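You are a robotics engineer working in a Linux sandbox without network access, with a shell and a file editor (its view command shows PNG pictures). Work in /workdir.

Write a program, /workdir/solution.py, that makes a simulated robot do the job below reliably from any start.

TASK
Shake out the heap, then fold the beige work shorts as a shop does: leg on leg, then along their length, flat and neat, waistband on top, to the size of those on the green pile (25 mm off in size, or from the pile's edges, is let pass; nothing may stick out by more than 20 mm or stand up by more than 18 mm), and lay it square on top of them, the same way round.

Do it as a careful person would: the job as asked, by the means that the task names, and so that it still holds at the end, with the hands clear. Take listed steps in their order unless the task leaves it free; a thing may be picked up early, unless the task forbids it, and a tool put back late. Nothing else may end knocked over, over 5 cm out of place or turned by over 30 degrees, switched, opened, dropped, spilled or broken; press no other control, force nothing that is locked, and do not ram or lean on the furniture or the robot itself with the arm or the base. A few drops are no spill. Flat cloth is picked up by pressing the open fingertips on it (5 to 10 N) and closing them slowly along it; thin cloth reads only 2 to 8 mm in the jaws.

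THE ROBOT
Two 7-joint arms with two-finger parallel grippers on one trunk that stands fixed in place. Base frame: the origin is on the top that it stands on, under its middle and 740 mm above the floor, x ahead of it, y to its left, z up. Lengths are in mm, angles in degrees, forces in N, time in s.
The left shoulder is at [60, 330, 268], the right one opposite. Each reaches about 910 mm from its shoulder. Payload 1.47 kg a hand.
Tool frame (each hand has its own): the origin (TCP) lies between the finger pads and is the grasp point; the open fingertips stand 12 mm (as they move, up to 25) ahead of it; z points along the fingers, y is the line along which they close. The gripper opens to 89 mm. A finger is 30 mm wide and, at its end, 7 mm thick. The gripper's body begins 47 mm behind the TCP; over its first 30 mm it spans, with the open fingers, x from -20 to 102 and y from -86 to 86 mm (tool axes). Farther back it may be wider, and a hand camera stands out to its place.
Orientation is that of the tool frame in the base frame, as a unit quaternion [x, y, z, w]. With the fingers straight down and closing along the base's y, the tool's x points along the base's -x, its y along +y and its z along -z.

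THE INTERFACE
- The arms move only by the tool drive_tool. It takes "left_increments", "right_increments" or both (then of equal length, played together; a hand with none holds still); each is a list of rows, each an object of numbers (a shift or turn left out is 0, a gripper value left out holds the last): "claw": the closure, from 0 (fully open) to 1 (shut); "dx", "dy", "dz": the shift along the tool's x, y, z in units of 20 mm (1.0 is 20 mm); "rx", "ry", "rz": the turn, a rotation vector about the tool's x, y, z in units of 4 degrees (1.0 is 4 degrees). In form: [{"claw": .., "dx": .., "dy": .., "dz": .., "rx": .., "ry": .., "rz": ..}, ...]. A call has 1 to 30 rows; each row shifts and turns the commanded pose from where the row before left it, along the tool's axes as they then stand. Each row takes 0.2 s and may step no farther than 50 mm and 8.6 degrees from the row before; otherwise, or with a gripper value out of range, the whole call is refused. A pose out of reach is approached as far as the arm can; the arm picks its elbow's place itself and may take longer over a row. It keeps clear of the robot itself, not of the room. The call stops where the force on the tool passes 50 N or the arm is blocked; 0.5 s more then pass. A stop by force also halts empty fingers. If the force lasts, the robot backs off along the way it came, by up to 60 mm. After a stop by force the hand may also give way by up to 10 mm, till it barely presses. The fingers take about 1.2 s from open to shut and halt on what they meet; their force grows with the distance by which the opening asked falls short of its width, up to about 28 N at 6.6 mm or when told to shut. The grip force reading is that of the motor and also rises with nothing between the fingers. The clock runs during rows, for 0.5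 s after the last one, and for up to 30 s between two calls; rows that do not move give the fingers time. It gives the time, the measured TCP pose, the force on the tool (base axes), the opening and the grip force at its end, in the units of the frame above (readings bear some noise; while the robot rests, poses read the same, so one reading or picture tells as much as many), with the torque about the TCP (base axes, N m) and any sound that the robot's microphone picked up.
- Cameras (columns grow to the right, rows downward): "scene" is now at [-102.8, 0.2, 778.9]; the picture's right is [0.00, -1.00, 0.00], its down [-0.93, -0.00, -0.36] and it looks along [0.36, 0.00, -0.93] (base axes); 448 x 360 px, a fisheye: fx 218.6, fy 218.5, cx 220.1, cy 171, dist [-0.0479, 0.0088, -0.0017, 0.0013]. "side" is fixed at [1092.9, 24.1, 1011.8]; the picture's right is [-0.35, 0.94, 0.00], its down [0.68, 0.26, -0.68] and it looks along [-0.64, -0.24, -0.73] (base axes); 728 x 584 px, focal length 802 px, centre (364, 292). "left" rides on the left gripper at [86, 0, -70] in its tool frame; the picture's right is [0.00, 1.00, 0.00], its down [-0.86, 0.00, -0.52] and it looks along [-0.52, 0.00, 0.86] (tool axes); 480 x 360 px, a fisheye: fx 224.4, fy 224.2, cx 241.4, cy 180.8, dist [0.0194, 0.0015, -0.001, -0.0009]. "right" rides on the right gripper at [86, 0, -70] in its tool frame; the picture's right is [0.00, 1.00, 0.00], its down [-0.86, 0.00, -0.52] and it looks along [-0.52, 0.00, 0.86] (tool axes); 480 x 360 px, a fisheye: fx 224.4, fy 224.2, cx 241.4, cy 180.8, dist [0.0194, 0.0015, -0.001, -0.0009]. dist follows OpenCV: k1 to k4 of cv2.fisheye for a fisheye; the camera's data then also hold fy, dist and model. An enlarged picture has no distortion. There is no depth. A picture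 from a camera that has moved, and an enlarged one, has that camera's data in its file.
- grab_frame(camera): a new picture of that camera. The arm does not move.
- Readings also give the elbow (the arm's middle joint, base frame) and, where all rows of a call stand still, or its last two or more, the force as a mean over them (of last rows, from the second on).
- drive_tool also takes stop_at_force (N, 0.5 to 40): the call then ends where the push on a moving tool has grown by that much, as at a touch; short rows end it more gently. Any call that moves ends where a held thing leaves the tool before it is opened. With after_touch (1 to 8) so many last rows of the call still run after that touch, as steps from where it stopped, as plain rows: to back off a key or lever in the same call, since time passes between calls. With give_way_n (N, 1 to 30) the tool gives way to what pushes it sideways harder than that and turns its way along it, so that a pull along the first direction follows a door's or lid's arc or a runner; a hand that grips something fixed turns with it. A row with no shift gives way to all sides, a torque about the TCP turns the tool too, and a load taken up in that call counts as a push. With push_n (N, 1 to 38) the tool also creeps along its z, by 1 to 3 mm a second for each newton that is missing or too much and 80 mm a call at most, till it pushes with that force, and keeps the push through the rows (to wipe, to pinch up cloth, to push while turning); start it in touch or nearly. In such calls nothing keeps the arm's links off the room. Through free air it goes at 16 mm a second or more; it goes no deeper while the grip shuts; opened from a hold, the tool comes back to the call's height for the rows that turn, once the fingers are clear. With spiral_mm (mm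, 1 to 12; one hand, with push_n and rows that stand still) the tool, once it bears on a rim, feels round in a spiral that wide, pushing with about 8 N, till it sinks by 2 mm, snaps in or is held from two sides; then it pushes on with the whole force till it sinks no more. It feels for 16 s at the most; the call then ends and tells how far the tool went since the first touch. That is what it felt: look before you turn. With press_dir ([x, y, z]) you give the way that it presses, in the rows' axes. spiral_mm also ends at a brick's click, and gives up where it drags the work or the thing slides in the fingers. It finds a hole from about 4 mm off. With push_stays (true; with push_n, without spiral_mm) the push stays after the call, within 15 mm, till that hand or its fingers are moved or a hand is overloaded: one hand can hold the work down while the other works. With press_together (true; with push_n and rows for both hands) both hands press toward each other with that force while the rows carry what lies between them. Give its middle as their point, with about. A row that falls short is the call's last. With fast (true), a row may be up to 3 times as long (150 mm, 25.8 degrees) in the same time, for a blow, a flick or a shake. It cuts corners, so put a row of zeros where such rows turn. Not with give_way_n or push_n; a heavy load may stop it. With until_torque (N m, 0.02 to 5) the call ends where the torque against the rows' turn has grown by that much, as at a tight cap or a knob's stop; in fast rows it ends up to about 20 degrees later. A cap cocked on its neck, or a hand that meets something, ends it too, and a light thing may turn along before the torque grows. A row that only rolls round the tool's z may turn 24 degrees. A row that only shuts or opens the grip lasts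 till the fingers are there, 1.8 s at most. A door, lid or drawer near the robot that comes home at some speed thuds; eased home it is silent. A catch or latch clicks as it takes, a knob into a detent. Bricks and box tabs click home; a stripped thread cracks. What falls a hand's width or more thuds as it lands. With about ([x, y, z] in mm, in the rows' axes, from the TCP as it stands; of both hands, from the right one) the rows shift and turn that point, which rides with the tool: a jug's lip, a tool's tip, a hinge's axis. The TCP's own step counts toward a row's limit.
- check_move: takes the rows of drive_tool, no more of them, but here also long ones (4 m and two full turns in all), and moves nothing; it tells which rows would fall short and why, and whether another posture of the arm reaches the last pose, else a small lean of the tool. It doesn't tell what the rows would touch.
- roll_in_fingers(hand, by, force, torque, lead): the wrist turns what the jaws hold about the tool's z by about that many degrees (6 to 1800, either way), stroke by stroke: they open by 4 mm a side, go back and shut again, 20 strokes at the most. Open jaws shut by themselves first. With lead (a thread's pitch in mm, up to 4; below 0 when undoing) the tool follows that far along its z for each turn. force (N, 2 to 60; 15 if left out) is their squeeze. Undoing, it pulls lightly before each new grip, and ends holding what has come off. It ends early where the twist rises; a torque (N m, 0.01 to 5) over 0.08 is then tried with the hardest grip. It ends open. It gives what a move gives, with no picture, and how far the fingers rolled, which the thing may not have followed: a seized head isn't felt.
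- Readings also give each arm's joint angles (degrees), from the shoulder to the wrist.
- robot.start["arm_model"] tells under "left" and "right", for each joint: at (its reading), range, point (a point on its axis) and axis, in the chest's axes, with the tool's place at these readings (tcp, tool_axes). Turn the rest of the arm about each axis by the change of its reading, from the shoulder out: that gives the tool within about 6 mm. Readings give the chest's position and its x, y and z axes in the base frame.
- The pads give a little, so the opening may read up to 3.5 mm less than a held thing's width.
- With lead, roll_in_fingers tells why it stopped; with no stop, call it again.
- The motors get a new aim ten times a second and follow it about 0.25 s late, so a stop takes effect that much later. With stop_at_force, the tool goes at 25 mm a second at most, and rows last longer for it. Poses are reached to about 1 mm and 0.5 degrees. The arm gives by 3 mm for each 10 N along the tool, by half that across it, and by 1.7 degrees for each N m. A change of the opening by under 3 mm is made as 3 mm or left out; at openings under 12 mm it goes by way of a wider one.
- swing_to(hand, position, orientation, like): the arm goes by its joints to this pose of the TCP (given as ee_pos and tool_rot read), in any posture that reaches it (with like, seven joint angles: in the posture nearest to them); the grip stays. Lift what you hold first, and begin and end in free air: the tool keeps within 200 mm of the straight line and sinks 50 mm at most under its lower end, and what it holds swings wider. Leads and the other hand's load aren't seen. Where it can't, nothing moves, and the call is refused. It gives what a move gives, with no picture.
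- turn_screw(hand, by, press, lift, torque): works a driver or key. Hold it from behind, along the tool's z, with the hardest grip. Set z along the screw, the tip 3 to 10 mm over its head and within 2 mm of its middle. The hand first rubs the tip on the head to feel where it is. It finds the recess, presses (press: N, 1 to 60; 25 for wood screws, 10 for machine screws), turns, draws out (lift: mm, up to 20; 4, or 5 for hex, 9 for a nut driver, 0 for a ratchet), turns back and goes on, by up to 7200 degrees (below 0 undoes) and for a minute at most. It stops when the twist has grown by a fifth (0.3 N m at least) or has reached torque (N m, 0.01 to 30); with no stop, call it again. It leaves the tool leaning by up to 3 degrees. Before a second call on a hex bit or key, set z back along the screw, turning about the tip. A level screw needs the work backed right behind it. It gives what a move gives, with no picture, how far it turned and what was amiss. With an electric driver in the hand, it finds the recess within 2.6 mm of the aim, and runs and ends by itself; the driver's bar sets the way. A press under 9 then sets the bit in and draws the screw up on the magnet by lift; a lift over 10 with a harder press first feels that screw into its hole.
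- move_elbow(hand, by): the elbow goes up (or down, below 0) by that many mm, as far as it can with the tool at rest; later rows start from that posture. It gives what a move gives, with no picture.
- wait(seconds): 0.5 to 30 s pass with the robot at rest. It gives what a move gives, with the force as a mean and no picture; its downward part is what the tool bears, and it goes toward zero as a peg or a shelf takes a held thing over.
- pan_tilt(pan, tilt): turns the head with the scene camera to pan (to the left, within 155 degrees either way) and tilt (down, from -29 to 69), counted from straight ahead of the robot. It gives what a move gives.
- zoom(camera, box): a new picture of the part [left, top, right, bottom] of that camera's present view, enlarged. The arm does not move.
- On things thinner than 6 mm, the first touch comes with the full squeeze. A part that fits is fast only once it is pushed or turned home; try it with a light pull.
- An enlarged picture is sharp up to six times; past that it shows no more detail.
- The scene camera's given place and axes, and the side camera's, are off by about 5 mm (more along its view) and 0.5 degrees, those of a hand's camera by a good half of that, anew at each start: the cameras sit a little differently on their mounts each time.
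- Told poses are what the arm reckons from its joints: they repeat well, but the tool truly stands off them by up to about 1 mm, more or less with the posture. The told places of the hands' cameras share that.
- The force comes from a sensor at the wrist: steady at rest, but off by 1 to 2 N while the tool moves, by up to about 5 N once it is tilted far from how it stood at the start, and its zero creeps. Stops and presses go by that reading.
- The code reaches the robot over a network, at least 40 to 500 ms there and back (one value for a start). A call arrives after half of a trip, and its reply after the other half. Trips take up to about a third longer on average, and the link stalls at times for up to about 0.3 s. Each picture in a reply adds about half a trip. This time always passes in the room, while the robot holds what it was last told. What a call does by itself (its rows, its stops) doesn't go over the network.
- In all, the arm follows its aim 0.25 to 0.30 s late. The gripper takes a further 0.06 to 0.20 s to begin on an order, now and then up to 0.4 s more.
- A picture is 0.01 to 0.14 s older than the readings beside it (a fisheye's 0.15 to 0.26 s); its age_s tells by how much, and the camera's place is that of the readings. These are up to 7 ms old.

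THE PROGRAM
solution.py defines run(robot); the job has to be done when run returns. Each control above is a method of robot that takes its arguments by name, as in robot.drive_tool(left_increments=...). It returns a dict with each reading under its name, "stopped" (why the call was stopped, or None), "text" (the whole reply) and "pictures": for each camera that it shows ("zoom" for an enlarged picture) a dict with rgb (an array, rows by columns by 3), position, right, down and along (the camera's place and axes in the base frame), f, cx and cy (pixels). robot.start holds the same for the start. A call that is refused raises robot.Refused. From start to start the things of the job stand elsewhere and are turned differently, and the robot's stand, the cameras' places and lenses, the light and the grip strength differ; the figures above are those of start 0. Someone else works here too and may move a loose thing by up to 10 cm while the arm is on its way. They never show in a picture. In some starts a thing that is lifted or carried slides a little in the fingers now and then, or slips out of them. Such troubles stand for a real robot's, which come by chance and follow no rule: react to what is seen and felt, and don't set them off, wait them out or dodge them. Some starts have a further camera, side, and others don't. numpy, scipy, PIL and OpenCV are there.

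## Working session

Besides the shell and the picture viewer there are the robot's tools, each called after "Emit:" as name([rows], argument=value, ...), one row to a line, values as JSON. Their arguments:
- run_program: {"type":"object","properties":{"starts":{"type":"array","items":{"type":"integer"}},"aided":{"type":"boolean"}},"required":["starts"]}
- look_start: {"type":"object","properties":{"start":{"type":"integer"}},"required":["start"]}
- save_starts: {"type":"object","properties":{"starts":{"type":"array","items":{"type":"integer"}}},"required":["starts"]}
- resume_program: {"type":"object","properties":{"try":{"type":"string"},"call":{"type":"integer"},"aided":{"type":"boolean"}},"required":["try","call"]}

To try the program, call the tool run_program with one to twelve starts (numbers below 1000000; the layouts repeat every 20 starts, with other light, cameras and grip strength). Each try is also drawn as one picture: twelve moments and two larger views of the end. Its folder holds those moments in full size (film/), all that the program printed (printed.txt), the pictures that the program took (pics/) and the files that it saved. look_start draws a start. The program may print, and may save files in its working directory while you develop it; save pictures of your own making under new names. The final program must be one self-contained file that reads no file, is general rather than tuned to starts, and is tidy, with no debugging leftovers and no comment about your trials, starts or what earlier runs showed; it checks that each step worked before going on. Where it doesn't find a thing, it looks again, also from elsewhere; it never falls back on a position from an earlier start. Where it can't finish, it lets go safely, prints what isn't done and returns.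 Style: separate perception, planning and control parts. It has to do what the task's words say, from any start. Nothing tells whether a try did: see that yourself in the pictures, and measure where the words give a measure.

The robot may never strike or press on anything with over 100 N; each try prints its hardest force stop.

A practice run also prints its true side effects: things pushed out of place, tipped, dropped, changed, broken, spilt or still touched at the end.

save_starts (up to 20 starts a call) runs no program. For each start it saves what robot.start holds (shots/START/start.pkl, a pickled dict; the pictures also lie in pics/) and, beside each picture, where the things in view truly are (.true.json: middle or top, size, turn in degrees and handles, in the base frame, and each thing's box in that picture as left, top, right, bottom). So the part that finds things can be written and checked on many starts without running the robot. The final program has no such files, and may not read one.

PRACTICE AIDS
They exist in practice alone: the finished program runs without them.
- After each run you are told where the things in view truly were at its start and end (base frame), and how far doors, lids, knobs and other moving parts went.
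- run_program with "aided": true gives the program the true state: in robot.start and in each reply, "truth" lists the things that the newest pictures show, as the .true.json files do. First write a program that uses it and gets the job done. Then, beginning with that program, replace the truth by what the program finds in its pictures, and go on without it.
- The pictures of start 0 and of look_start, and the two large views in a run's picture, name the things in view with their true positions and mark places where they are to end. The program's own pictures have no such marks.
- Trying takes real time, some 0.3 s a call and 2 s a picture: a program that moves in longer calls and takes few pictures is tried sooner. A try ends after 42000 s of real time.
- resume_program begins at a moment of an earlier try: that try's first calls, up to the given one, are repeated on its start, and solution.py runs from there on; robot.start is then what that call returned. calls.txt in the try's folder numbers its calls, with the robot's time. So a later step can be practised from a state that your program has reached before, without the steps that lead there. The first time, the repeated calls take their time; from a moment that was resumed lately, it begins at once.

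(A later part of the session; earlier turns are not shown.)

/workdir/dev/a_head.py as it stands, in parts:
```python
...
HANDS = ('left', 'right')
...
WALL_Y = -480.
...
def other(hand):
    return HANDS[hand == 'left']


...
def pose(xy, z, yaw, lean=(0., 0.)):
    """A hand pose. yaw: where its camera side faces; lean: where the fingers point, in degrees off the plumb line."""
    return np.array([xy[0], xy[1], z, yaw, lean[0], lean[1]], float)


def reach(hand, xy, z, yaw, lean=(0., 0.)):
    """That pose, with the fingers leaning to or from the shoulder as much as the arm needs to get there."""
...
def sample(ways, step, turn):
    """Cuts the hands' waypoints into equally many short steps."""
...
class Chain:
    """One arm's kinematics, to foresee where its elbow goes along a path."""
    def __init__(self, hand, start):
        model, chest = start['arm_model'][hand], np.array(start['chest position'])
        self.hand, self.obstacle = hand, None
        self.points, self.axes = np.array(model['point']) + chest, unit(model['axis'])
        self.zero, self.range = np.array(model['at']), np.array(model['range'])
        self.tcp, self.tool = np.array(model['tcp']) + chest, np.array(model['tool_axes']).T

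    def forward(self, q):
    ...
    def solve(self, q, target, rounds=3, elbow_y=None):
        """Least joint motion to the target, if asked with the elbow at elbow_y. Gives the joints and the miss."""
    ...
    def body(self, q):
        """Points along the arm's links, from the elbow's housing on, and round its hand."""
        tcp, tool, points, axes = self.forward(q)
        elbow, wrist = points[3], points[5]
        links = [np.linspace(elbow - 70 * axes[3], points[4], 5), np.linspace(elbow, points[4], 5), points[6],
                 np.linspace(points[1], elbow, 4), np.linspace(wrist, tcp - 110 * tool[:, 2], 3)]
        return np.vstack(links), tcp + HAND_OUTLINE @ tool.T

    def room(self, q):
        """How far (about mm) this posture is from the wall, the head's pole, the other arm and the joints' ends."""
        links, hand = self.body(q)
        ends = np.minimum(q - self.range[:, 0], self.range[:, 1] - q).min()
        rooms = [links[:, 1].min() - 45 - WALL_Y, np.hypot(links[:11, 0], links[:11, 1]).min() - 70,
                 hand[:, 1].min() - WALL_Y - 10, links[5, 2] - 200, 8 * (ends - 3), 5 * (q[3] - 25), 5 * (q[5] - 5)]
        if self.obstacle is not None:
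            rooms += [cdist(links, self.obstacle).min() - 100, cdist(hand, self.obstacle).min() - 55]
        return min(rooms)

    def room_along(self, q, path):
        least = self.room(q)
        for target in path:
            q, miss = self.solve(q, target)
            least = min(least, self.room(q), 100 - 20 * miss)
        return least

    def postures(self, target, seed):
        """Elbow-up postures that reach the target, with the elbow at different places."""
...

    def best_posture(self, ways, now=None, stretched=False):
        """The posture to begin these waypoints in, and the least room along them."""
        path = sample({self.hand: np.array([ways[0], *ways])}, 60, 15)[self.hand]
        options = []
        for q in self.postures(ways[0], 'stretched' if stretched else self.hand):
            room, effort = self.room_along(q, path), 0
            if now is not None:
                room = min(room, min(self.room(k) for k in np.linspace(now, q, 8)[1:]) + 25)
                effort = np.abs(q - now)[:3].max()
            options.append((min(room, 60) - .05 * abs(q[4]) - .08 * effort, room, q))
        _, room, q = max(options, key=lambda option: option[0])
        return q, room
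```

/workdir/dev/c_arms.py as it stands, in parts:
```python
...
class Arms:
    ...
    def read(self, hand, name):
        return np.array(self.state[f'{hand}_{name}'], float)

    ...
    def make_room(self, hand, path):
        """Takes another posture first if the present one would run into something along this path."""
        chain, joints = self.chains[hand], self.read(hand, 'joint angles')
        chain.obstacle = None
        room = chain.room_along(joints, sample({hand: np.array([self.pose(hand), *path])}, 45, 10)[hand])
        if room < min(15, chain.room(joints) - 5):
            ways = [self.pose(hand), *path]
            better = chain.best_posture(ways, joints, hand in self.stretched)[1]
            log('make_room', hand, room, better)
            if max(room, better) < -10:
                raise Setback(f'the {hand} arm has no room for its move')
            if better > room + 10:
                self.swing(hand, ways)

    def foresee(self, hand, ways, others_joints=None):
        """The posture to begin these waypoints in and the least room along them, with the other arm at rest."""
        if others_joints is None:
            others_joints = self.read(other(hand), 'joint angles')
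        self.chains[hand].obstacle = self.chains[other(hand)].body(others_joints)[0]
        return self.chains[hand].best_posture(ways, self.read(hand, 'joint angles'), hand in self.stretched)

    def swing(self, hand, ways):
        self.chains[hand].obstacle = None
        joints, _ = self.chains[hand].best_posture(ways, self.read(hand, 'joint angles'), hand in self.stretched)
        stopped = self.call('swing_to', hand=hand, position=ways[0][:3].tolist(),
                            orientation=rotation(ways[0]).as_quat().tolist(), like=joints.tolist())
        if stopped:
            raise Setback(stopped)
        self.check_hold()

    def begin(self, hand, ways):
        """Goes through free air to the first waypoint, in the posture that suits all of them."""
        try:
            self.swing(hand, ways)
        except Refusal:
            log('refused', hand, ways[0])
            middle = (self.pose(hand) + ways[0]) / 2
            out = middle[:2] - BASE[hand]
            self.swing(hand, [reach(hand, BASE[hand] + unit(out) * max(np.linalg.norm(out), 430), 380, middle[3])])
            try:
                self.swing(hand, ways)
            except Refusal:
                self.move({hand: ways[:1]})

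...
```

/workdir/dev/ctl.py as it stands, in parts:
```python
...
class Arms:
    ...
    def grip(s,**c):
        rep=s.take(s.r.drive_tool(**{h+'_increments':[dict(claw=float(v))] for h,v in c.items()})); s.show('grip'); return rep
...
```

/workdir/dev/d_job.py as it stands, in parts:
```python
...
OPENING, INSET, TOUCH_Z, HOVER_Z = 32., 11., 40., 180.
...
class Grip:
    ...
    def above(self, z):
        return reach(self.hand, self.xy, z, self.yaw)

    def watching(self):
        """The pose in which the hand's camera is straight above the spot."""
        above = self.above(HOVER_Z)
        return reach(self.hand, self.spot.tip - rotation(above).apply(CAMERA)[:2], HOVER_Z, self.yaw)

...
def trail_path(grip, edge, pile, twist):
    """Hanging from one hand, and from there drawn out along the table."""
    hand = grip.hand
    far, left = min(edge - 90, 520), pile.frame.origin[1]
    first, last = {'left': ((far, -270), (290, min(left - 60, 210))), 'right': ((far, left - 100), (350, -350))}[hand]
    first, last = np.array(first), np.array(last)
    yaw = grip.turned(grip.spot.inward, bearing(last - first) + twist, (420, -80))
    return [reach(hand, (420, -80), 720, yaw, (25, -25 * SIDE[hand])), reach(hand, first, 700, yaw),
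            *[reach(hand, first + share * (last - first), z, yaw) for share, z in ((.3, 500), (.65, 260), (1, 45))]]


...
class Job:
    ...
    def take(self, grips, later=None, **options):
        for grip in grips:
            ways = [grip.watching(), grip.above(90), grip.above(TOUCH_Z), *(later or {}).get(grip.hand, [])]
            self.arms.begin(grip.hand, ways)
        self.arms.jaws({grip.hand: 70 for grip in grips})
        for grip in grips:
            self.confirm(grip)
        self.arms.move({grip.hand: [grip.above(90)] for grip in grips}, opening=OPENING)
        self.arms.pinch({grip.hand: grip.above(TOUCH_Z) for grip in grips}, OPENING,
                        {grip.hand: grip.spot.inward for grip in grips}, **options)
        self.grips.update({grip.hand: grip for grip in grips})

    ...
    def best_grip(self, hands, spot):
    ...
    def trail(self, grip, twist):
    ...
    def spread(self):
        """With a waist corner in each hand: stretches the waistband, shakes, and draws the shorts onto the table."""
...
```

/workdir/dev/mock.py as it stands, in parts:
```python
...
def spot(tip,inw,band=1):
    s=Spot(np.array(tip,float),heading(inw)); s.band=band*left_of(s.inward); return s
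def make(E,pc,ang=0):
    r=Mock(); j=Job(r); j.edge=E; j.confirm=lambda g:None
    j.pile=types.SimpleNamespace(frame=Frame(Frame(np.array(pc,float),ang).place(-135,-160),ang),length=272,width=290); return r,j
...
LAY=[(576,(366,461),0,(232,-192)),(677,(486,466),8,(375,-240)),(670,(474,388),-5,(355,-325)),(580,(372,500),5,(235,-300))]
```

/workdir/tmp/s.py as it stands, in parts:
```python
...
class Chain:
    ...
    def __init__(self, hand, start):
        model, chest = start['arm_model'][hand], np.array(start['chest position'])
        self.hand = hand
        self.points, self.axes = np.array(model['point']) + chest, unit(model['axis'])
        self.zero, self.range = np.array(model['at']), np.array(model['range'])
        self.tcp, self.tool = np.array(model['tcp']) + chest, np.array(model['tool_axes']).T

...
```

```bash
cd /workdir; cat dev/z_debug.py dev/x_exp.py dev/mock.py tmp/k2.py; cat dev/mk.sh
```

```text
import time, pickle
T0=time.time(); LOG=open('log.txt','w'); np.set_printoptions(precision=1,suppress=True,linewidth=200)
def log(*a): print(*a,file=LOG,flush=True)
_call=Arms.call
def call(self,name,**k):
    st=_call(self,name,**k)
    log('t=%.1f r=%.0f %s'%(self.state['clock'],time.time()-T0,name[:5]),*['%s%s F%s w%.1f g%.0f m%.0f'%(h[0].upper(),np.round(self.pose(h)).astype(int).tolist(),self.read(h,'contact_force'),self.read(h,'width'),self.read(h,'grasp_force'),self.chains[h].room(self.read(h,'joint angles'))) for h in HANDS],(st or '')[:100])
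    return st
Arms.call=call
def truth(rep,name='beige'):
    t=[t for t in rep.get('truth',[]) or [] if name in t['name']]
    return t[0] if t else None
def brief(rep):
    t=truth(rep)
    if t: log('   own',np.array(t['own_corners']).astype(int).tolist(),'neck',t['neck'],'open',t['lies_open'],'top',t['top_z'])
    return t
NS=[0]
def keep(view,info=None):
    NS[0]+=1; cv2.imwrite('view%02d.png'%NS[0],np.clip(view,0,255).astype(np.uint8)[::-1,::-1,::-1]); pickle.dump(info,open('view%02d.pkl'%NS[0],'wb'))

def snap(job,tag):
    sc=job.survey(); t=brief(job.seen); keep(sc.view,dict(t=t,V=tag,edge=job.edge,green=truth(job.seen,'green'),corners=[dict(c.__dict__) for c in sc.corners]))
    own=np.array(t['own_corners'])
    for c in sc.corners: d=np.linalg.norm(own[:,:2]-c.tip,axis=1); c.d=d[2:].min(); c.lab='hhAB'[d.argmin()] if d.min()<26 else '-'
    log('VIEW',NS[0],tag,['%s%s w%.0f a%.0f'%(c.lab,c.tip.round(),c.waist,c.angle) for c in sc.corners if c.waist>6 or c.lab in 'AB']); return sc
def finish(job,robot):
    a=job.arms; p=job.pile; job.park('right')
    a.begin('left',[pose(p.points.mean(0)-[110,0],480,0,(15,0))]); a.jaws({'left':80}); rep=robot.grab_frame(camera='left'); w=rep['pictures']['left']
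    keep(plan_view([w]+[robot.zoom(camera='left',box=b)['pictures']['zoom'] for b in tiles(w,p.points)],45),dict(t=brief(rep),V='end')); log(truth(rep))
def run(robot):
    job=Job(robot); a=job.arms; robot.pan_tilt(pan=0,tilt=40)
    V=int(truth(robot.start)['centre'][0])%12; log('V',V)
    sc=snap(job,'heap'); job.find_pile(GRID[largest(sc.colours['green'])].mean(0)); p=job.pile
    keep(p.view,dict(t=None,green=truth(job.seen,'green'))); log('pile',p.frame.origin,p.frame.angle,p.length,p.width,truth(job.seen,'green'))
    twists=[[180,0,150,30,210,-30],[0,180,-30,210,30,150]][V%2]*2; flat=None; bad=[]; n=0
    for k in range(7):
        try:
            if k: sc=snap(job,'k%d'%k)
            cs=[c for c in sc.corners if c.tip[1]>-410 and all(np.linalg.norm(c.tip-b)>20 for b in bad)]
            cs.sort(key=lambda c:c.d+(50 if k==0 and c.lab!='B' else 0))
            if a.holding:
                h=list(a.holding)[0]; far=[c for c in cs if c.d<24]
                if far:
                    bad.append(far[0].tip); r,g=job.best_grip([other(h)],far[0]); log('second',r,g.xy,g.yaw); job.take([g]); job.spread(); bad=[]; continue
                n+=1; job.trail(job.grips[h],twists[n]); continue
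            pairs=[(c,d) for c in cs for d in cs if max(c.d,d.d)<28 and c.tip[1]>d.tip[1] and 200<np.linalg.norm(c.tip-d.tip)<400]
            if pairs:
                l,r=pairs[0]; fr,miss=mirror_frame(sc,l.tip,r.tip); w=np.linalg.norm(l.tip-r.tip); log('pair',l.tip,r.tip,w,fr.origin,fr.angle,miss)
                if w>335 and miss<25 and abs(fr.angle)<15 and fr.origin[0]<290: flat=(fr,r); break
                bad.append(l.tip); job.take([Grip('right',r),Grip('left',l)]); job.spread(); bad=[]; continue
            bad.append(cs[0].tip); r,g=job.best_grip(HANDS,cs[0]); log('first',g.hand,r,g.xy,g.yaw,bearing(g.spot.inward),bearing(g.spot.band)); job.park(other(g.hand)); job.take([g]); job.trail(g,twists[n]); bad=[]
        except Setback as e:
            log('SETBACK',e); job.let_go()
    if flat:
        try:
            log('F1',V//2%2); job.fold_legs(sc,*flat,sweep=10*(V//2%2)); sc=snap(job,'F1')
            log('F2',V%2); job.fold_onto_pile(sc,sweep=10*(V%2))
        except Setback as e:
            log('SETBACK',e); job.let_go()
        finish(job,robot)
import sys,pickle,copy,types
src=''.join(open('/workdir/dev/'+f).read() for f in ('a_head.py','b_see.py','c_arms.py','d_job.py')); exec(src)
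np.set_printoptions(precision=0,suppress=True,linewidth=220)
S=pickle.load(open('/workdir/shots/3/start.pkl','rb'))
log=lambda *a:(print("   ",*a) if a[0] in ("make_room","refused") else None); brief=lambda *a:None
class Mock:
    class Refused(Exception): pass
    def __init__(s):
        s.ch={h:Chain(h,S) for h in HANDS}; s.q={h:s.ch[h].best_posture([PARK[h]])[0] for h in HANDS}; s.start=dict(S); s.start.update(s.rep()); s.reset()
    def reset(s): s.worst={h:(999,None) for h in HANDS}; s.miss=(0,None); s.gap=(999,None)
    def rep(s,st=None):
        r=dict(stopped=st,clock=0)
        for h in HANDS:
            t,R,_,_=s.ch[h].forward(s.q[h]); r.update({h+'_ee_pos':t,h+'_tool_rot':Rot.from_matrix(R).as_quat(),h+'_joint angles':s.q[h],h+'_width':3,h+'_grasp_force':28,h+'_contact_force':[0,0,0]})
        return r
    def note(s):
        b={h:s.ch[h].body(s.q[h]) for h in HANDS}; T=[s.ch[h].forward(s.q[h])[0].round().tolist() for h in HANDS]
        g=min(cdist(b['left'][0],b['right'][0]).min()-100,cdist(b['left'][1],b['right'][0]).min()-55,cdist(b['left'][0],b['right'][1]).min()-55,cdist(b['left'][1],b['right'][1]).min()-15)
        if g<s.gap[0]: s.gap=(round(g),T)
        for h,t in zip(HANDS,T):
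            r=s.ch[h].room(s.q[h])
            if r<s.worst[h][0]: s.worst[h]=(round(r),t,s.q[h].round().astype(int).tolist())
    def swing_to(s,hand,position,orientation,like): s.q[hand]=np.array(like); s.note(); return s.rep()
    def wait(s,**k): return s.rep()
    def zoom(s,**k): return s.rep()
    def grab_frame(s,**k): return s.rep()
    def drive_tool(s,**k):
        cur={h:list(s.ch[h].forward(s.q[h])[:2]) for h in HANDS}; hs=[h for h in HANDS if h+'_increments' in k]
        for i in range(len(k[hs[0]+'_increments'])):
            for h in hs:
                r=k[h+'_increments'][i]; d=np.array([r.get(n,0) for n in ('dx','dy','dz')])*20; w=np.array([r.get(n,0) for n in ('rx','ry','rz')])*4
                f=3 if k.get('fast') else 1; assert np.linalg.norm(d)<=50*f and np.linalg.norm(w)<=8.6*f,(d,w)
                cur[h][0]=cur[h][0]+cur[h][1]@d; cur[h][1]=cur[h][1]@Rot.from_rotvec(w,degrees=True).as_matrix()
                s.q[h],m=s.ch[h].solve(s.q[h],pose_of(cur[h][0],Rot.from_matrix(cur[h][1]).as_quat(),0),5)
                if m>s.miss[0]: s.miss=(round(m),h,cur[h][0].round().tolist())
            s.note()
            if 'stop_at_force' in k and len(hs)==1 and cur['left'][0][1]-cur['right'][0][1]>345 and cur['left'][0][2]>300: return s.rep('as was asked')
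        return s.rep()
    def report(s,tag): print(tag,'L',s.worst['left'] if s.worst['left'][0]<25 else s.worst['left'][0],'R',s.worst['right'] if s.worst['right'][0]<25 else s.worst['right'][0],'gap',s.gap if s.gap[0]<30 else s.gap[0],'miss',s.miss if s.miss[0]>1 else 0); s.reset()
def fake_scene(poly,E):
    m=np.zeros(GRID.shape[:2],np.uint8); cv2.fillPoly(m,[(np.array(poly)-ORIGIN)[:,::-1].astype(np.int32)],1); m=(m>0)&(GRID[...,0]<E+10)
    return types.SimpleNamespace(cloth=m,rim=outline(m),edge=E)
def spot(tip,inw,band=1):
    s=Spot(np.array(tip,float),heading(inw)); s.band=band*left_of(s.inward); return s
def make(E,pc,ang=0):
    r=Mock(); j=Job(r); j.edge=E; j.confirm=lambda g:None
    j.pile=types.SimpleNamespace(frame=Frame(Frame(np.array(pc,float),ang).place(-135,-160),ang),length=272,width=290); return r,j
def attempt(r,tag,f):
    try: f()
    except Setback as e: tag+=' SETBACK %s'%e
    r.report(tag)
LAY=[(576,(366,461),0,(232,-192)),(677,(486,466),8,(375,-240)),(670,(474,388),-5,(355,-325)),(580,(372,500),5,(235,-300))]
exec(open('/workdir/dev/mock.py').read())
for E,pc,ang,B in LAY:
    print('==',E,pc)
    r,j=make(E,pc,ang); s=spot(B,15); sc,g=j.best_grip(HANDS,s); print(g.hand,g.yaw,sc)
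    attempt(r,'take',lambda:j.take([g]))
    for tw in (180,90,0): attempt(r,'trail%d'%tw,lambda:j.trail(g,tw))
    p=j.arms.pose(g.hand); s2=spot(p[:2]+([30,-340] if g.hand=='left' else [130,310]),20 if g.hand=='left' else 200,1); sc,g2=j.best_grip([other(g.hand)],s2)
    attempt(r,'take2',lambda:j.take([g2])); attempt(r,'spread',j.spread)
    c=min(-15,j.pile.frame.origin[1]-305); x=max(E-475,60+np.sqrt(210**2-(158+c)**2))-10; print(x,c); half=[(0,183),(130,240),(440,285),(466,20),(277,0)]
    sc=fake_scene([(x+a,c+b) for a,b in half]+[(x+a,c-b) for a,b in half[::-1]],E); fr,miss=mirror_frame(sc,np.array([x,c+183]),np.array([x,c-183]))
    attempt(r,'F1',lambda:j.fold_legs(sc,fr,spot((x,c-183),33)))
    sc=fake_scene([(x+a,c+b) for a,b in half]+[(x,c)],E)
    attempt(r,'F2',lambda:j.fold_onto_pile(sc))
#!/bin/bash
cd /workdir/dev; cat a_head.py b_see.py c_arms.py d_job.py z_debug.py ${1:-x_exp.py} > ../solution.py; python3 -m pyflakes ../solution.py 2>/dev/null | head; python3 -c "import ast;ast.parse(open('../solution.py').read())"
```

View /workdir/start0/pics/000_side.png

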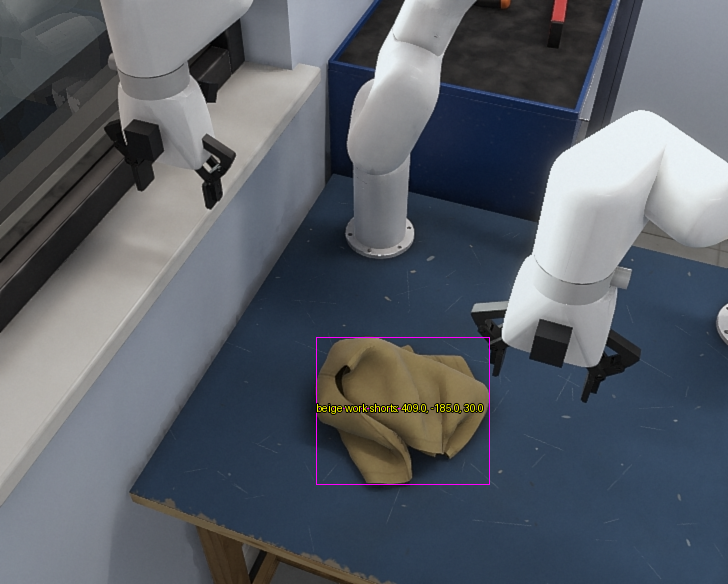

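```bash
cd /workdir; python3 tmp/k2.py; ls runs/016_start10; cat dev/v.py
```

```text
== 576 (366, 461)
left -75.00000000000003 40.0
take L 81 R 49 gap 132 miss 0
    make_room left -22.965119766409458 95.96328912004223
trail180 L 77 R 49 gap 138 miss 0
trail90 L 39 R 49 gap 218 miss 0
trail0 L 65 R 49 gap 218 miss 0
take2 L 94 R 105 gap 124 miss 0
    make_room left 13.179623835965074 68.83859228546075
spread L 92 R (17, [410.0, -189.0, 570.0], [-69, 18, 117, 62, -21, 120, -72]) gap 122 miss 0
203.78881623837282 -15
F1 L 115 R 105 gap 46 miss 0
F2 L 115 R 61 gap 30 miss 0
== 677 (486, 466)
left -75.0 40.0
take L 115 R 49 gap 205 miss 0
trail180 L 74 R 49 gap 186 miss 0
trail90 L 41 R 49 gap 230 miss 0
trail0 L 48 R 49 gap 231 miss 0
take2 L 95 R 105 gap 126 miss 0
    make_room left 7.995212105363237 70.48626864729228
spread L 95 R 31 gap 122 miss 0
204.92457601494414 -16.23125962826009
F1 L 115 R 96 gap 51 miss 0
F2 L 116 R (21, [621.0, 345.0, 70.0], [58, 87, -32, 29, 105, 24, -22]) gap 54 miss 0
== 670 (474, 388)
right -75.0 30.29452457084551
take L 148 R 30 gap 380 miss 0
trail180 L 148 R 39 gap 321 miss 0
    make_room right 3.155180639962907 3.1551485821538563
trail90 L 148 R (3, [350.0, -350.0, 45.0], [-62, -23, 67, 163, 40, 33, 77]) gap 277 miss 0
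trail0 L 148 R (18, [354.0, -335.0, 84.0], [-55, -33, 60, 160, 41, 46, 78]) gap 242 miss 0
take2 L 177 R 49 gap 132 miss 0
    make_room right -41.132122011641 -41.13207781980435
spread SETBACK the right arm has no room for its move L 172 R 49 gap 58 miss 0
238.09873201225594 -64.62512642374543
F1 L 74 R 51 gap (-93, [[191.0, -175.0, 180.0], [555.0, -332.0, 180.0]]) miss 0
F2 L 142 R 54 gap 54 miss 0
== 580 (372, 500)
left -75.00000000000001 40.0
take L 55 R 49 gap 63 miss 0
trail180 L 68 R 49 gap 91 miss 0
trail90 L 36 R 49 gap 220 miss 0
trail0 L 58 R 49 gap 220 miss 0
take2 L 94 R 105 gap 124 miss 0
    make_room left 14.045542076082796 69.15396799142843
spread L 92 R (17, [410.0, -189.0, 570.0], [-69, 18, 117, 62, -21, 120, -72]) gap 122 miss 0
203.78881623837282 -15
F1 L 115 R 105 gap 47 miss 0
F2 L 113 R 44 gap 41 miss 0
calls.txt
film
film.png
log.txt
pics
printed.txt
solution.py
view01.pkl
view01.png
view02.pkl
view02.png
view03.pkl
view03.png
view04.pkl
view04.png
view05.pkl
view05.png
view06.pkl
view06.png
view07.pkl
view07.png
view08.pkl
view08.png
import sys,pickle,glob; sys.path.insert(0,'/workdir/dev')
src=''.join(open('/workdir/dev/'+f).read() for f in ('a_head.py','b_see.py','c_arms.py','d_job.py')); exec(src)
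def load(f):
    view=cv2.imread(f)[::-1,::-1,::-1].astype(np.float32); return view,pickle.load(open(f[:-4]+'.pkl','rb'))
def px(xy): return (int(round(1259-(xy[1]+500))),int(round(759-(xy[0]-40))))
def sheet(ims,cols,out='/workdir/tmp/m.png'):
    H=max(i.shape[0] for i in ims);W=max(i.shape[1] for i in ims); M=np.zeros(((len(ims)+cols-1)//cols*H,cols*W,3),np.uint8)
    for k,i in enumerate(ims): M[k//cols*H:k//cols*H+i.shape[0],k%cols*W:k%cols*W+i.shape[1]]=i
    cv2.imwrite(out,M)
def scene_of(view):
    global plan_view
    plan_view=lambda *a: view
    return Scene([])
def show(f,box=(120,720,-480,330),scale=.55,extra=None):
    view,info=load(f); im=np.ascontiguousarray(view[::-1,::-1,::-1]).astype(np.uint8); lab=f.split('/')[-2][4:].replace('start','s')+' '+f[-6:-4]
    try:
        sc=scene_of(view)
        for p in sc.rim[::3]: im[px(p)[::-1]]=(0,0,255)
        if extra: lab+=extra(sc,im,info)
        else:
            for c in sc.corners: cv2.line(im,px(c.tip),px(c.tip-20*c.inward),(255,255,255),2)
        cv2.line(im,px((sc.edge,700)),px((sc.edge,-480)),(255,255,0),1)
    except Setback as e: lab+=str(e)
    if info and info.get('t'):
        for j,p in enumerate(info['t']['own_corners']): cv2.circle(im,px(p),7,(0,255,0) if j>1 else (255,0,255),2)
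        lab+=' %s o%.2f'%(info.get('V',''),info['t']['lies_open'])
    a,b=px((box[1],box[3])),px((box[0],box[2])); im=cv2.resize(im[a[1]:b[1],a[0]:b[0]],None,fx=scale,fy=scale,interpolation=cv2.INTER_AREA)
    cv2.putText(im,lab,(4,14),0,.45,(0,255,255),1); return im
if __name__=='__main__':
    cols=int(sys.argv[1]); sheet([show(f,scale=float(sys.argv[2])) for f in sys.argv[3:]],cols)
```

```bash
cd /workdir/dev; python3 - <<'E'
import re
a=open('a_head.py').read()
a=a.replace("        self.hand, self.obstacle = hand, None\n","        self.hand = hand\n")
a=a.replace('''from the wall, the head's pole, the other arm and the joints' ends."""''','''from the wall, the head's pole and the joints' ends."""''')
a=a.replace('''        rooms = [links[:, 1].min() - 45 - WALL_Y, np.hypot(links[:11, 0], links[:11, 1]).min() - 70,
                 hand[:, 1].min() - WALL_Y - 10, links[5, 2] - 200, 8 * (ends - 3), 5 * (q[3] - 25), 5 * (q[5] - 5)]
        if self.obstacle is not None:
            rooms += [cdist(links, self.obstacle).min() - 100, cdist(hand, self.obstacle).min() - 55]
        return min(rooms)
''','''        return min(links[:, 1].min() - 45 - WALL_Y, np.hypot(links[:11, 0], links[:11, 1]).min() - 70,
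                   hand[:, 1].min() - WALL_Y - 10, links[5, 2] - 200, 8 * (ends - 3), 5 * (q[3] - 25), 5 * (q[5] - 5))

    def gap(self, q, other_body):
        """How far (about mm) this posture is from the other arm."""
        return min(cdist(own, theirs).min() - own_radius - their_radius
                   for own, own_radius in zip(self.body(q), RADII) for theirs, their_radius in zip(other_body, RADII))
''')
a=a.replace("SEEDS =","RADII = (50, 8)\nSEEDS =")
a=a.replace("def best_posture(self, ways, now=None, stretched=False):","def best_posture(self, ways, now=None, stretched=False, other_body=None):")
a=a.replace('''            if now is not None:
                room = min(room, min''','''            if other_body is not None:
                room = min(room, self.gap(q, other_body))
            if now is not None:
                room = min(room, min''')
open('a_head.py','w').write(a)
c=open('c_arms.py').read()
c=c.replace("        chain.obstacle = None\n","")
c=c.replace("better = chain.best_posture(ways, joints, hand in self.stretched)[1]","better = self.foresee(hand, ways)[1]")
c=c.replace('''        self.chains[hand].obstacle = self.chains[other(hand)].body(others_joints)[0]
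        return self.chains[hand].best_posture(ways, self.read(hand, 'joint angles'), hand in self.stretched)
''','''        body = self.chains[other(hand)].body(others_joints)
        return self.chains[hand].best_posture(ways, self.read(hand, 'joint angles'), hand in self.stretched, body)
''')
c=c.replace('''    def swing(self, hand, ways):
        self.chains[hand].obstacle = None
        joints, _ = self.chains[hand].best_posture(ways, self.read(hand, 'joint angles'), hand in self.stretched)
''','''    def swing(self, hand, ways, others_joints=None):
        joints, _ = self.foresee(hand, ways, others_joints)
''')
c=c.replace('''    def begin(self, hand, ways):''','''    def begin(self, hand, ways, others_joints=None):''')
c=c.replace('''        try:
            self.swing(hand, ways)
        except Refusal:
            log''','''        try:
            self.swing(hand, ways, others_joints)
        except Refusal:
            log''')
c=c.replace('''            try:
                self.swing(hand, ways)
            except Refusal:''','''            try:
                self.swing(hand, ways, others_joints)
            except Refusal:''')
open('c_arms.py','w').write(c)
d=open('d_job.py').read()
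d=d.replace('''        for grip in grips:
            ways = [grip.watching(), grip.above(90), grip.above(TOUCH_Z), *(later or {}).get(grip.hand, [])]
            self.arms.begin(grip.hand, ways)
''','''        ways = {grip.hand: [grip.watching(), grip.above(90), grip.above(TOUCH_Z), *(later or {}).get(grip.hand, [])] for grip in grips}
        first, last = grips[0].hand, grips[-1].hand
        if first != last:
            self.arms.begin(first, ways[first], self.arms.chains[last].best_posture(ways[last])[0])
        self.arms.begin(last, ways[last])
''')
d=d.replace("(350, -350))}","(380, -345))}")
open('d_job.py','w').write(d)
E
cd ..; python3 tmp/k2.py
```

```text
== 576 (366, 461)
left -75.00000000000003 40.0
take L 81 R 49 gap 132 miss 0
    make_room left -22.965119766409458 95.96328912004223
trail180 L 77 R 49 gap 138 miss 0
trail90 L 39 R 49 gap 218 miss 0
trail0 L 65 R 49 gap 218 miss 0
take2 L 94 R 105 gap 124 miss 0
    make_room left 13.179623835965074 68.83859228546075
spread L 92 R (17, [410.0, -189.0, 570.0], [-69, 18, 117, 62, -21, 120, -72]) gap 122 miss 0
203.78881623837282 -15
F1 L 115 R 105 gap 46 miss 0
F2 L 115 R 61 gap 30 miss 0
== 677 (486, 466)
left -75.0 40.0
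take L 115 R 49 gap 205 miss 0
trail180 L 74 R 49 gap 186 miss 0
trail90 L 41 R 49 gap 230 miss 0
trail0 L 48 R 49 gap 231 miss 0
take2 L 95 R 105 gap 126 miss 0
    make_room left 7.995212105363237 70.48626864729228
spread L 95 R 31 gap 122 miss 0
204.92457601494414 -16.23125962826009
F1 L 115 R 96 gap 51 miss 0
F2 L 116 R (21, [621.0, 345.0, 70.0], [58, 87, -32, 29, 105, 24, -22]) gap 54 miss 0
== 670 (474, 388)
right -75.0 30.29452457084551
take L 148 R 30 gap 380 miss 0
trail180 L 148 R 42 gap 321 miss 0
    make_room right 7.576012020877613 7.575858379122337
trail90 L 148 R (8, [380.0, -345.0, 45.0], [-75, -21, 80, 157, 40, 33, 75]) gap 277 miss 0
trail0 L 148 R (22, [382.0, -330.0, 84.0], [-63, -29, 67, 155, 40, 45, 76]) gap 242 miss 0
take2 L 181 R 53 gap 132 miss 0
    make_room right -41.13211367747624 -41.13206948568396
spread SETBACK the right arm has no room for its move L 175 R 53 gap 58 miss 0
238.09873201225594 -64.62512642374543
F1 L 118 R 51 gap (9, [[247.0, -242.0, 90.0], [642.0, -334.0, 90.0]]) miss 0
F2 L 125 R 54 gap 54 miss 0
== 580 (372, 500)
left -75.00000000000001 40.0
take L 55 R 49 gap 63 miss 0
trail180 L 68 R 49 gap 91 miss 0
trail90 L 36 R 49 gap 220 miss 0
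trail0 L 58 R 49 gap 220 miss 0
take2 L 94 R 105 gap 124 miss 0
    make_room left 14.045542076082796 69.15396799142843
spread L 92 R (17, [410.0, -189.0, 570.0], [-69, 18, 117, 62, -21, 120, -72]) gap 122 miss 0
203.78881623837282 -15
F1 L 115 R 105 gap 47 miss 0
F2 L 113 R 44 gap 41 miss 0
```

```bash
cd /workdir; cat > tmp/k3.py <<'E'
exec(open('/workdir/dev/mock.py').read())
E,pc,ang,B=LAY[2]
r,j=make(E,pc,ang); s=spot(B,15); sc,g=j.best_grip(HANDS,s); j.take([g])
for tw in (0,): j.trail(g,tw)
p=j.arms.pose(g.hand); s2=spot(p[:2]+([30,-340] if g.hand=='left' else [130,310]),20 if g.hand=='left' else 200,1); sc,g2=j.best_grip([other(g.hand)],s2); j.take([g2])
mr=Arms.make_room
def m(self,hand,path):
    if hand=='right':
        ch=self.chains[hand]; q=self.read(hand,'joint angles'); print('path',self.pose(hand),path[-1])
        for t in path:
            q,miss=ch.solve(q,t); l,h=ch.body(q); print(t,q,round(ch.room(q)),round(miss),l[:,1].min().round(),h[:,1].min().round())
    mr(self,hand,path)
Arms.make_room=m
j.spread()
E
python3 tmp/k3.py 2>&1 | head -50
```

```text
path [ 380. -345.   45.  147.    0.    0.] [ 380. -345.  200.  147.    0.    0.]
[ 380. -345.   84.  147.    0.    0.] [ -40.  -17.   40.  158.   18.   37. -163.] 53 0 -345.0 -417.0
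[ 380. -345.  122.  147.    0.    0.] [ -39.  -24.   37.  155.   20.   46. -165.] 53 0 -345.0 -417.0
[ 380. -345.  161.  147.    0.    0.] [ -38.  -30.   34.  152.   20.   55. -166.] 46 0 -345.0 -417.0
[ 380. -345.  200.  147.    0.    0.] [ -38.  -33.   32.  147.   19.   63. -167.] 44 0 -345.0 -417.0
path [ 380. -345.  200.  147.    0.    0.] [ 420. -205.  560.  -70.    3.    1.]
[ 381. -340.  213.  140.    0.    0.] [ -39.  -34.   33.  146.   20.   66. -159.] 65 0 -340.0 -405.0
[ 383. -335.  226.  132.    0.    0.] [ -41.  -36.   34.  144.   21.   68. -152.] 78 0 -335.0 -392.0
[ 384. -330.  239.  124.    0.    0.] [ -42.  -37.   35.  142.   22.   71. -144.] 92 0 -330.0 -378.0
[ 386. -325.  251.  116.    0.    0.] [ -44.  -38.   36.  140.   23.   73. -137.] 105 0 -330.0 -363.0
[ 387. -320.  264.  109.    1.    0.] [ -46.  -39.   37.  138.   24.   76. -129.] 105 0 -330.0 -347.0
[ 389. -315.  277.  101.    1.    0.] [ -48.  -40.   38.  135.   25.   79. -122.] 105 0 -330.0 -331.0
[ 390. -310.  290.   93.    1.    0.] [ -49.  -41.   39.  133.   25.   81. -115.] 105 0 -330.0 -315.0
[ 391. -305.  303.   85.    1.    0.] [ -51.  -42.   40.  131.   26.   84. -107.] 105 0 -330.0 -312.0
[ 393. -300.  316.   77.    1.    0.] [ -53.  -43.   41.  128.   27.   86. -100.] 104 0 -330.0 -319.0
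[ 394. -295.  329.   70.    1.    0.] [-55. -44.  42. 126.  28.  89. -92.] 97 0 -330.0 -325.0
[ 396. -290.  341.   62.    1.    0.] [-58. -44.  42. 123.  29.  92. -85.] 92 0 -330.0 -331.0
[ 397. -285.  354.   54.    1.    0.] [-60. -45.  43. 121.  30.  94. -78.] 86 0 -330.0 -336.0
[ 399. -280.  367.   46.    1.    0.] [-62. -46.  43. 118.  31.  97. -70.] 82 0 -330.0 -340.0
[ 400. -275.  380.   39.    1.    0.] [-64. -46.  44. 115.  32.  99. -63.] 78 0 -330.0 -342.0
[ 401. -270.  393.   31.    2.    1.] [-67. -47.  44. 112.  33. 102. -55.] 75 0 -330.0 -344.0
[ 403. -265.  406.   23.    2.    1.] [-69. -47.  45. 109.  34. 105. -48.] 73 0 -330.0 -344.0
[ 404. -260.  419.   15.    2.    1.] [-72. -47.  45. 106.  35. 107. -40.] 72 0 -330.0 -343.0
[ 406. -255.  431.    8.    2.    1.] [-74. -48.  45. 102.  36. 110. -33.] 72 0 -330.0 -341.0
[ 407. -250.  444.   -0.    2.    1.] [-77. -48.  46.  99.  37. 112. -25.] 74 0 -330.0 -336.0
[ 409. -245.  457.   -8.    2.    1.] [-79. -48.  46.  95.  38. 115. -17.] 78 0 -330.0 -331.0
[ 410. -240.  470.  -16.    2.    1.] [-82. -47.  46.  92.  39. 118.  -9.] 82 0 -330.0 -323.0
[ 411. -235.  483.  -23.    2.    1.] [-85. -47.  46.  88.  41. 120.  -1.] 89 0 -330.0 -314.0
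[ 413. -230.  496.  -31.    2.    1.] [-87. -47.  47.  84.  42. 123.   7.] 96 0 -330.0 -312.0
[ 414. -225.  509.  -39.    2.    1.] [-90. -46.  47.  79.  44. 126.  15.] 105 0 -330.0 -317.0
[ 416. -220.  521.  -47.    3.    1.] [-93. -45.  47.  75.  45. 128.  24.] 105 0 -330.0 -322.0
[ 417. -215.  534.  -54.    3.    1.] [-96. -44.  48.  70.  47. 131.  33.] 105 0 -330.0 -324.0
[ 419. -210.  547.  -62.    3.    1.] [-99. -42.  49.  64.  49. 134.  43.] 105 0 -330.0 -324.0
[ 420. -205.  560.  -70.    3.    1.] [-103.  -40.   51.   58.   52.  136.   53.] 105 0 -330.0 -322.0
path [ 420. -205.  560.  -70.    3.    1.] [ 420. -237.  560.  -70.    1.    0.]
[ 420. -237.  560.  -70.    1.    0.] [-107.  -38.   53.   57.   48.  137.   49.] 105 0 -330.0 -354.0
path [ 420. -237.  560.  -70.    1.    0.] [ 420. -237.  560.  -70.    1.    0.]
[ 490. -237.  500.  -70.    0.    0.] [-113.  -44.   62.   62.   52.  129.   48.] 105 1 -330.0 -353.0
[ 410. -237.  570.  -70.    3.    1.] [-103.  -38.   50.   58.   48.  136.   49.] 105 1 -330.0 -354.0
[ 490. -237.  500.  -70.    0.    0.] [-112.  -43.   63.   63.   50.  128.   49.] 105 1 -330.0 -353.0
[ 410. -237.  570.  -70.    3.    1.] [-102.  -37.   51.   59.   46.  135.   50.] 105 1 -330.0 -354.0
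[ 420. -237.  560.  -70.    1.    0.] [-105.  -37.   55.   58.   46.  135.   50.] 105 0 -330.0 -354.0
path [ 420. -237.  560.  -70.    1.    0.] [ 464. -237.   66.  -70.    0.    0.]
[ 454. -237.  556.  -70.    5.    1.] [-128.  -52.   34.   56.   80.  149.   41.] 105 0 -330.0 -354.0
[ 489. -237.  551.  -70.    9.    1.] [-129.  -54.   35.   57.   84.  143.   44.] 105 0 -330.0 -355.0
[ 523. -237.  547.  -70.   14.    2.] [-130.  -56.   37.   59.   88.  138.   46.] 105 0 -330.0 -356.0
[ 558. -237.  542.  -70.   18.    3.] [-131.  -57.   39.   60.   91.  132.   48.] 105 0 -330.0 -356.0
[ 592. -237.  538.  -70.   22.    3.] [-132.  -59.   41.   61.   95.  126.   49.] 105 0 -330.0 -357.0
[ 627. -237.  533.  -70.   26.    4.] [-133.  -61.   43.   62.   98.  121.   50.] 105 0 -330.0 -358.0
[ 661. -237.  529.  -70.   30.    4.] [-134.  -63.   45.   62.  102.  115.   51.] 105 0 -330.0 -358.0
```

```bash
cd /workdir; python3 tmp/k3.py 2>&1 | sed -n 50,90p; cat >> tmp/k3.py <<'E'
E
cat > tmp/k4.py <<'E'
exec(open('/workdir/dev/mock.py').read())
ch=Chain('right',S)
for mid in (-187,-237):
  for z0 in (560,500):
    ways=[reach('right',(x,mid),z,-70) for x,z in [(420,z0),(730,z0-40),(720,90),(400,60),(238,42)]]
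    path=sample({'right':np.array([ways[0],*ways])},60,15)['right']
    print(mid,z0)
    for seed in ('right','stretched'):
      for q in ch.postures(ways[0],seed): print('  ',seed,q,ch.forward(q)[2][3],round(ch.room_along(q,path)))
E
python3 tmp/k4.py
```

```text
[ 661. -237.  529.  -70.   30.    4.] [-134.  -63.   45.   62.  102.  115.   51.] 105 0 -330.0 -358.0
[ 696. -237.  524.  -70.   34.    5.] [-136.  -64.   47.   61.  105.  108.   52.] 105 0 -330.0 -359.0
[ 730. -237.  520.  -70.   39.    5.] [-138.  -66.   49.   60.  109.  102.   53.] 105 0 -330.0 -359.0
[ 729. -237.  487.  -70.   36.    5.] [-137.  -69.   50.   64.  108.  103.   51.] 105 0 -330.0 -359.0
[ 728. -237.  454.  -70.   33.    5.] [-135.  -72.   51.   67.  107.  104.   50.] 105 0 -330.0 -358.0
[ 728. -237.  421.  -70.   30.    4.] [-134.  -75.   52.   70.  106.  105.   49.] 105 0 -330.0 -358.0
[ 727. -237.  388.  -70.   27.    4.] [-134.  -78.   53.   72.  106.  106.   48.] 105 0 -330.0 -358.0
[ 726. -237.  355.  -70.   24.    3.] [-133.  -80.   54.   73.  105.  107.   47.] 105 0 -330.0 -357.0
[ 725. -237.  322.  -70.   21.    3.] [-133.  -83.   56.   74.  105.  107.   47.] 105 0 -330.0 -357.0
[ 725. -237.  288.  -70.   18.    2.] [-133.  -85.   58.   75.  105.  108.   47.] 105 0 -330.0 -356.0
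[ 724. -237.  255.  -70.   15.    2.] [-133.  -87.   59.   75.  105.  108.   47.] 105 0 -330.0 -356.0
[ 723. -237.  222.  -70.   12.    2.] [-133.  -89.   61.   74.  105.  108.   47.] 98 0 -330.0 -355.0
[ 722. -237.  189.  -70.    9.    1.] [-134.  -91.   63.   73.  105.  108.   47.] 86 0 -330.0 -355.0
[ 722. -237.  156.  -70.    6.    1.] [-135.  -93.   64.   72.  105.  108.   48.] 75 0 -330.0 -354.0
[ 721. -237.  123.  -70.    3.    0.] [-136.  -95.   66.   69.  105.  108.   49.] 65 0 -330.0 -354.0
[ 720. -237.   90.  -70.    0.    0.] [-138.  -96.   68.   66.  106.  107.   50.] 55 0 -330.0 -353.0
[ 688. -237.   87.  -70.    0.    0.] [-130.  -99.   68.   78.  105.  109.   46.] 40 0 -330.0 -353.0
[ 656. -237.   84.  -70.    0.    0.] [-124. -102.   68.   88.  104.  111.   42.] 26 0 -330.0 -353.0
[ 624. -237.   81.  -70.    0.    0.] [-119. -104.   69.   97.  103.  112.   40.] 14 0 -330.0 -353.0
[ 592. -237.   78.  -70.    0.    0.] [-113. -107.   69.  105.  102.  114.   37.] 2 0 -330.0 -353.0
[ 560. -237.   75.  -70.    0.    0.] [-108. -109.   70.  113.  101.  115.   35.] -9 0 -330.0 -353.0
[ 528. -237.   72.  -70.    0.    0.] [-103. -111.   71.  120.  100.  116.   34.] -20 0 -330.0 -353.0
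[ 496. -237.   69.  -70.    0.    0.] [ -97. -113.   72.  126.   99.  117.   32.] -31 0 -330.0 -353.0
[ 464. -237.   66.  -70.    0.    0.] [ -91. -115.   73.  133.   98.  119.   32.] -41 0 -330.0 -353.0
    make_room right -41.132113677832564 -41.13206948606256
Traceback (most recent call last):
  File "/workdir/tmp/k3.py", line 14, in <module>
    j.spread()
    ~~~~~~~~^^
  File "<string>", line 730, in spread
  File "<string>", line 376, in move
  File "/workdir/tmp/k3.py", line 12, in m
    mr(self,hand,path)
    ~~^^^^^^^^^^^^^^^^
  File "<string>", line 398, in make_room
Setback: the right arm has no room for its move
-187 560
   right [-65. -13.  67.  63.  15. 118.  80.] [  83. -266.  558.] 78
   right [-75. -20.  67.  62.  23. 120.  74.] [  86. -241.  551.] 95
   right [-83. -26.  63.  61.  32. 124.  68.] [  94. -216.  541.] 63
   right [-93. -34.  58.  60.  43. 129.  61.] [ 111. -191.  526.] 3
   right [-114.  -49.   38.   56.   70.  146.   49.] [ 169. -167.  492.] -40
   right [-116.  -50.   36.   56.   73.  148.   48.] [ 175. -167.  489.] -50
   right [-115.  -49.   37.   56.   72.  147.   49.] [ 172. -167.  491.] -40
   right [-116.  -50.   36.   56.   73.  148.   49.] [ 174. -167.  489.] -46
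   right [-116.  -50.   36.   56.   74.  148.   48.] [ 176. -167.  489.] -52
   stretched [137. -35. -57.  60. -44. 130. 123.] [ 196. -396.  525.] -154
   stretched [130. -29. -62.  61. -35. 125. 118.] [ 173. -393.  536.] -142
   stretched [112. -16. -67.  63. -19. 118. 106.] [ 128. -368.  555.] -72
   stretched [ 93.  -8. -60.  63.  -9. 116.  98.] [ 106. -343.  562.] 34
   stretched [ 26.  -3.  -4.  64.  -0. 116.  92.] [  93. -318.  564.] 34
   stretched [-45.  -7.  58.  63.   7. 116.  86.] [  86. -293.  562.] -39
   stretched [-64. -13.  67.  63.  15. 118.  80.] [  83. -268.  558.] 74
   stretched [-74. -19.  67.  62.  23. 120.  74.] [  85. -243.  552.] 94
   stretched [-83. -26.  64.  61.  31. 123.  68.] [  93. -218.  542.] 68
-187 500
   right [-46. -16.  52.  79.  13. 110.  79.] [  56. -265.  559.] -46
   right [-58. -21.  57.  79.  19. 112.  74.] [  56. -240.  552.] -182
   right [-67. -26.  59.  78.  25. 114.  69.] [  60. -215.  543.] 94
   right [-75. -32.  58.  78.  31. 117.  64.] [  68. -190.  531.] 75
   right [-82. -39.  56.  77.  37. 122.  58.] [  82. -165.  515.] 23
   right [-92. -47.  51.  75.  46. 128.  51.] [ 106. -140.  493.] -18
   right [-108.  -59.   39.   72.   62.  142.   41.] [ 161. -121.  454.] -39
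   right [-123.  -67.   25.   70.   78.  156.   34.] [ 215. -131.  426.] -402
   right [-123.  -67.   25.   70.   77.  156.   34.] [ 215. -131.  426.] -400
   stretched [120. -34. -58.  77. -32. 118. 120.] [ 167. -429.  528.] -132
   stretched [104. -23. -58.  79. -21. 112. 111.] [ 125. -404.  549.] -68
   stretched [ 89. -16. -52.  79. -13. 110. 104.] [ 100. -379.  559.] 3
   stretched [ 65. -11. -36.  80.  -6. 109.  98.] [  83. -354.  564.] -31
   stretched [ 26.  -8.  -4.  80.  -1. 108.  92.] [  71. -329.  566.] 33
   stretched [-14. -10.  30.  80.   5. 109.  87.] [  62. -304.  565.] 29
   stretched [-38. -14.  48.  80.  11. 109.  82.] [  57. -279.  561.] -16
   stretched [-52. -18.  55.  79.  16. 111.  77.] [  56. -254.  556.] -59
   stretched [-62. -23.  58.  79.  21. 113.  72.] [  57. -229.  548.] 83
-237 560
   right [-165.  -60.   -0.   62.  175.  178.   81.] [ 279. -270.  461.] -10910
   right [-159.  -59.    0.   60.  150.  178.   60.] [ 271. -251.  462.] -4814
   right [-150.  -58.    6.   55.  119.  173.   43.] [ 254. -226.  468.] -2010
   right [-137.  -55.   21.   53.   91.  162.   36.] [ 227. -201.  478.] -646
   right [-129.  -51.   31.   54.   77.  155.   38.] [ 206. -190.  486.] -161
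   right [-128.  -51.   32.   54.   76.  154.   38.] [ 204. -189.  487.] -133
   right [-129.  -52.   30.   53.   78.  155.   37.] [ 208. -191.  486.] -181
   right [-129.  -52.   30.   53.   78.  155.   37.] [ 208. -191.  486.] -181
   right [-129.  -52.   31.   54.   78.  155.   38.] [ 207. -190.  486.] -173
   stretched [133. -36. -55.  58. -45. 135. 118.] [ 193. -410.  522.] -180
   stretched [119. -25. -65.  60. -29. 126. 108.] [ 151. -397.  543.] -144
   stretched [105. -15. -68.  61. -17. 122.  98.] [ 122. -372.  556.] -87
   stretched [ 87.  -8. -62.  62.  -8. 120.  91.] [ 106. -347.  562.] 25
   stretched [ 22.  -3.  -7.  62.  -0. 120.  85.] [  96. -322.  563.] 23
   stretched [-54.  -7.  59.  62.   7. 120.  79.] [  92. -297.  562.] -57
   stretched [-72. -13.  68.  62.  14. 121.  73.] [  92. -272.  558.] 52
   stretched [-82. -19.  67.  61.  22. 124.  67.] [  98. -247.  552.] 93
   stretched [-91. -26.  64.  60.  31. 127.  60.] [ 110. -222.  541.] 55
-237 500
   right [-46. -18.  44.  82.  13. 110.  72.] [  49. -265.  558.] -301
   right [-58. -22.  50.  82.  18. 112.  67.] [  52. -240.  552.] -255
   right [-68. -27.  53.  81.  24. 114.  62.] [  59. -215.  543.] 77
   right [-77. -33.  54.  81.  29. 117.  56.] [  71. -190.  531.] 82
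   right [-86. -40.  52.  80.  36. 122.  50.] [  89. -165.  514.] 26
   right [-97. -48.  48.  78.  46. 129.  42.] [ 122. -140.  489.] -20
   right [-110.  -58.   40.   76.   56.  140.   33.] [ 169. -129.  459.] -35
   right [-128.  -67.   25.   73.   73.  156.   23.] [ 234. -146.  424.] -410
   right [-128.  -67.   25.   73.   73.  156.   23.] [ 234. -145.  424.] -403
   stretched [101. -30. -53.  81. -26. 115. 110.] [ 124. -438.  538.] -115
   stretched [ 88. -23. -50.  82. -19. 112. 103.] [  97. -413.  551.] -72
   stretched [ 72. -17. -43.  82. -12. 110.  96.] [  79. -388.  559.] -49
   stretched [ 51. -13. -29.  83.  -7. 109.  91.] [  66. -363.  564.] -29
   stretched [ 23. -11.  -7.  83.  -1. 108.  86.] [  57. -338.  566.] 22
   stretched [ -7. -12.  17.  83.   4. 108.  81.] [  51. -313.  565.] 34
   stretched [-31. -14.  35.  83.   9. 109.  76.] [  49. -288.  563.] -9
   stretched [-47. -18.  45.  82.  14. 110.  71.] [  49. -263.  558.] -94
   stretched [-59. -23.  51.  82.  19. 112.  66.] [  53. -238.  551.] -217
```

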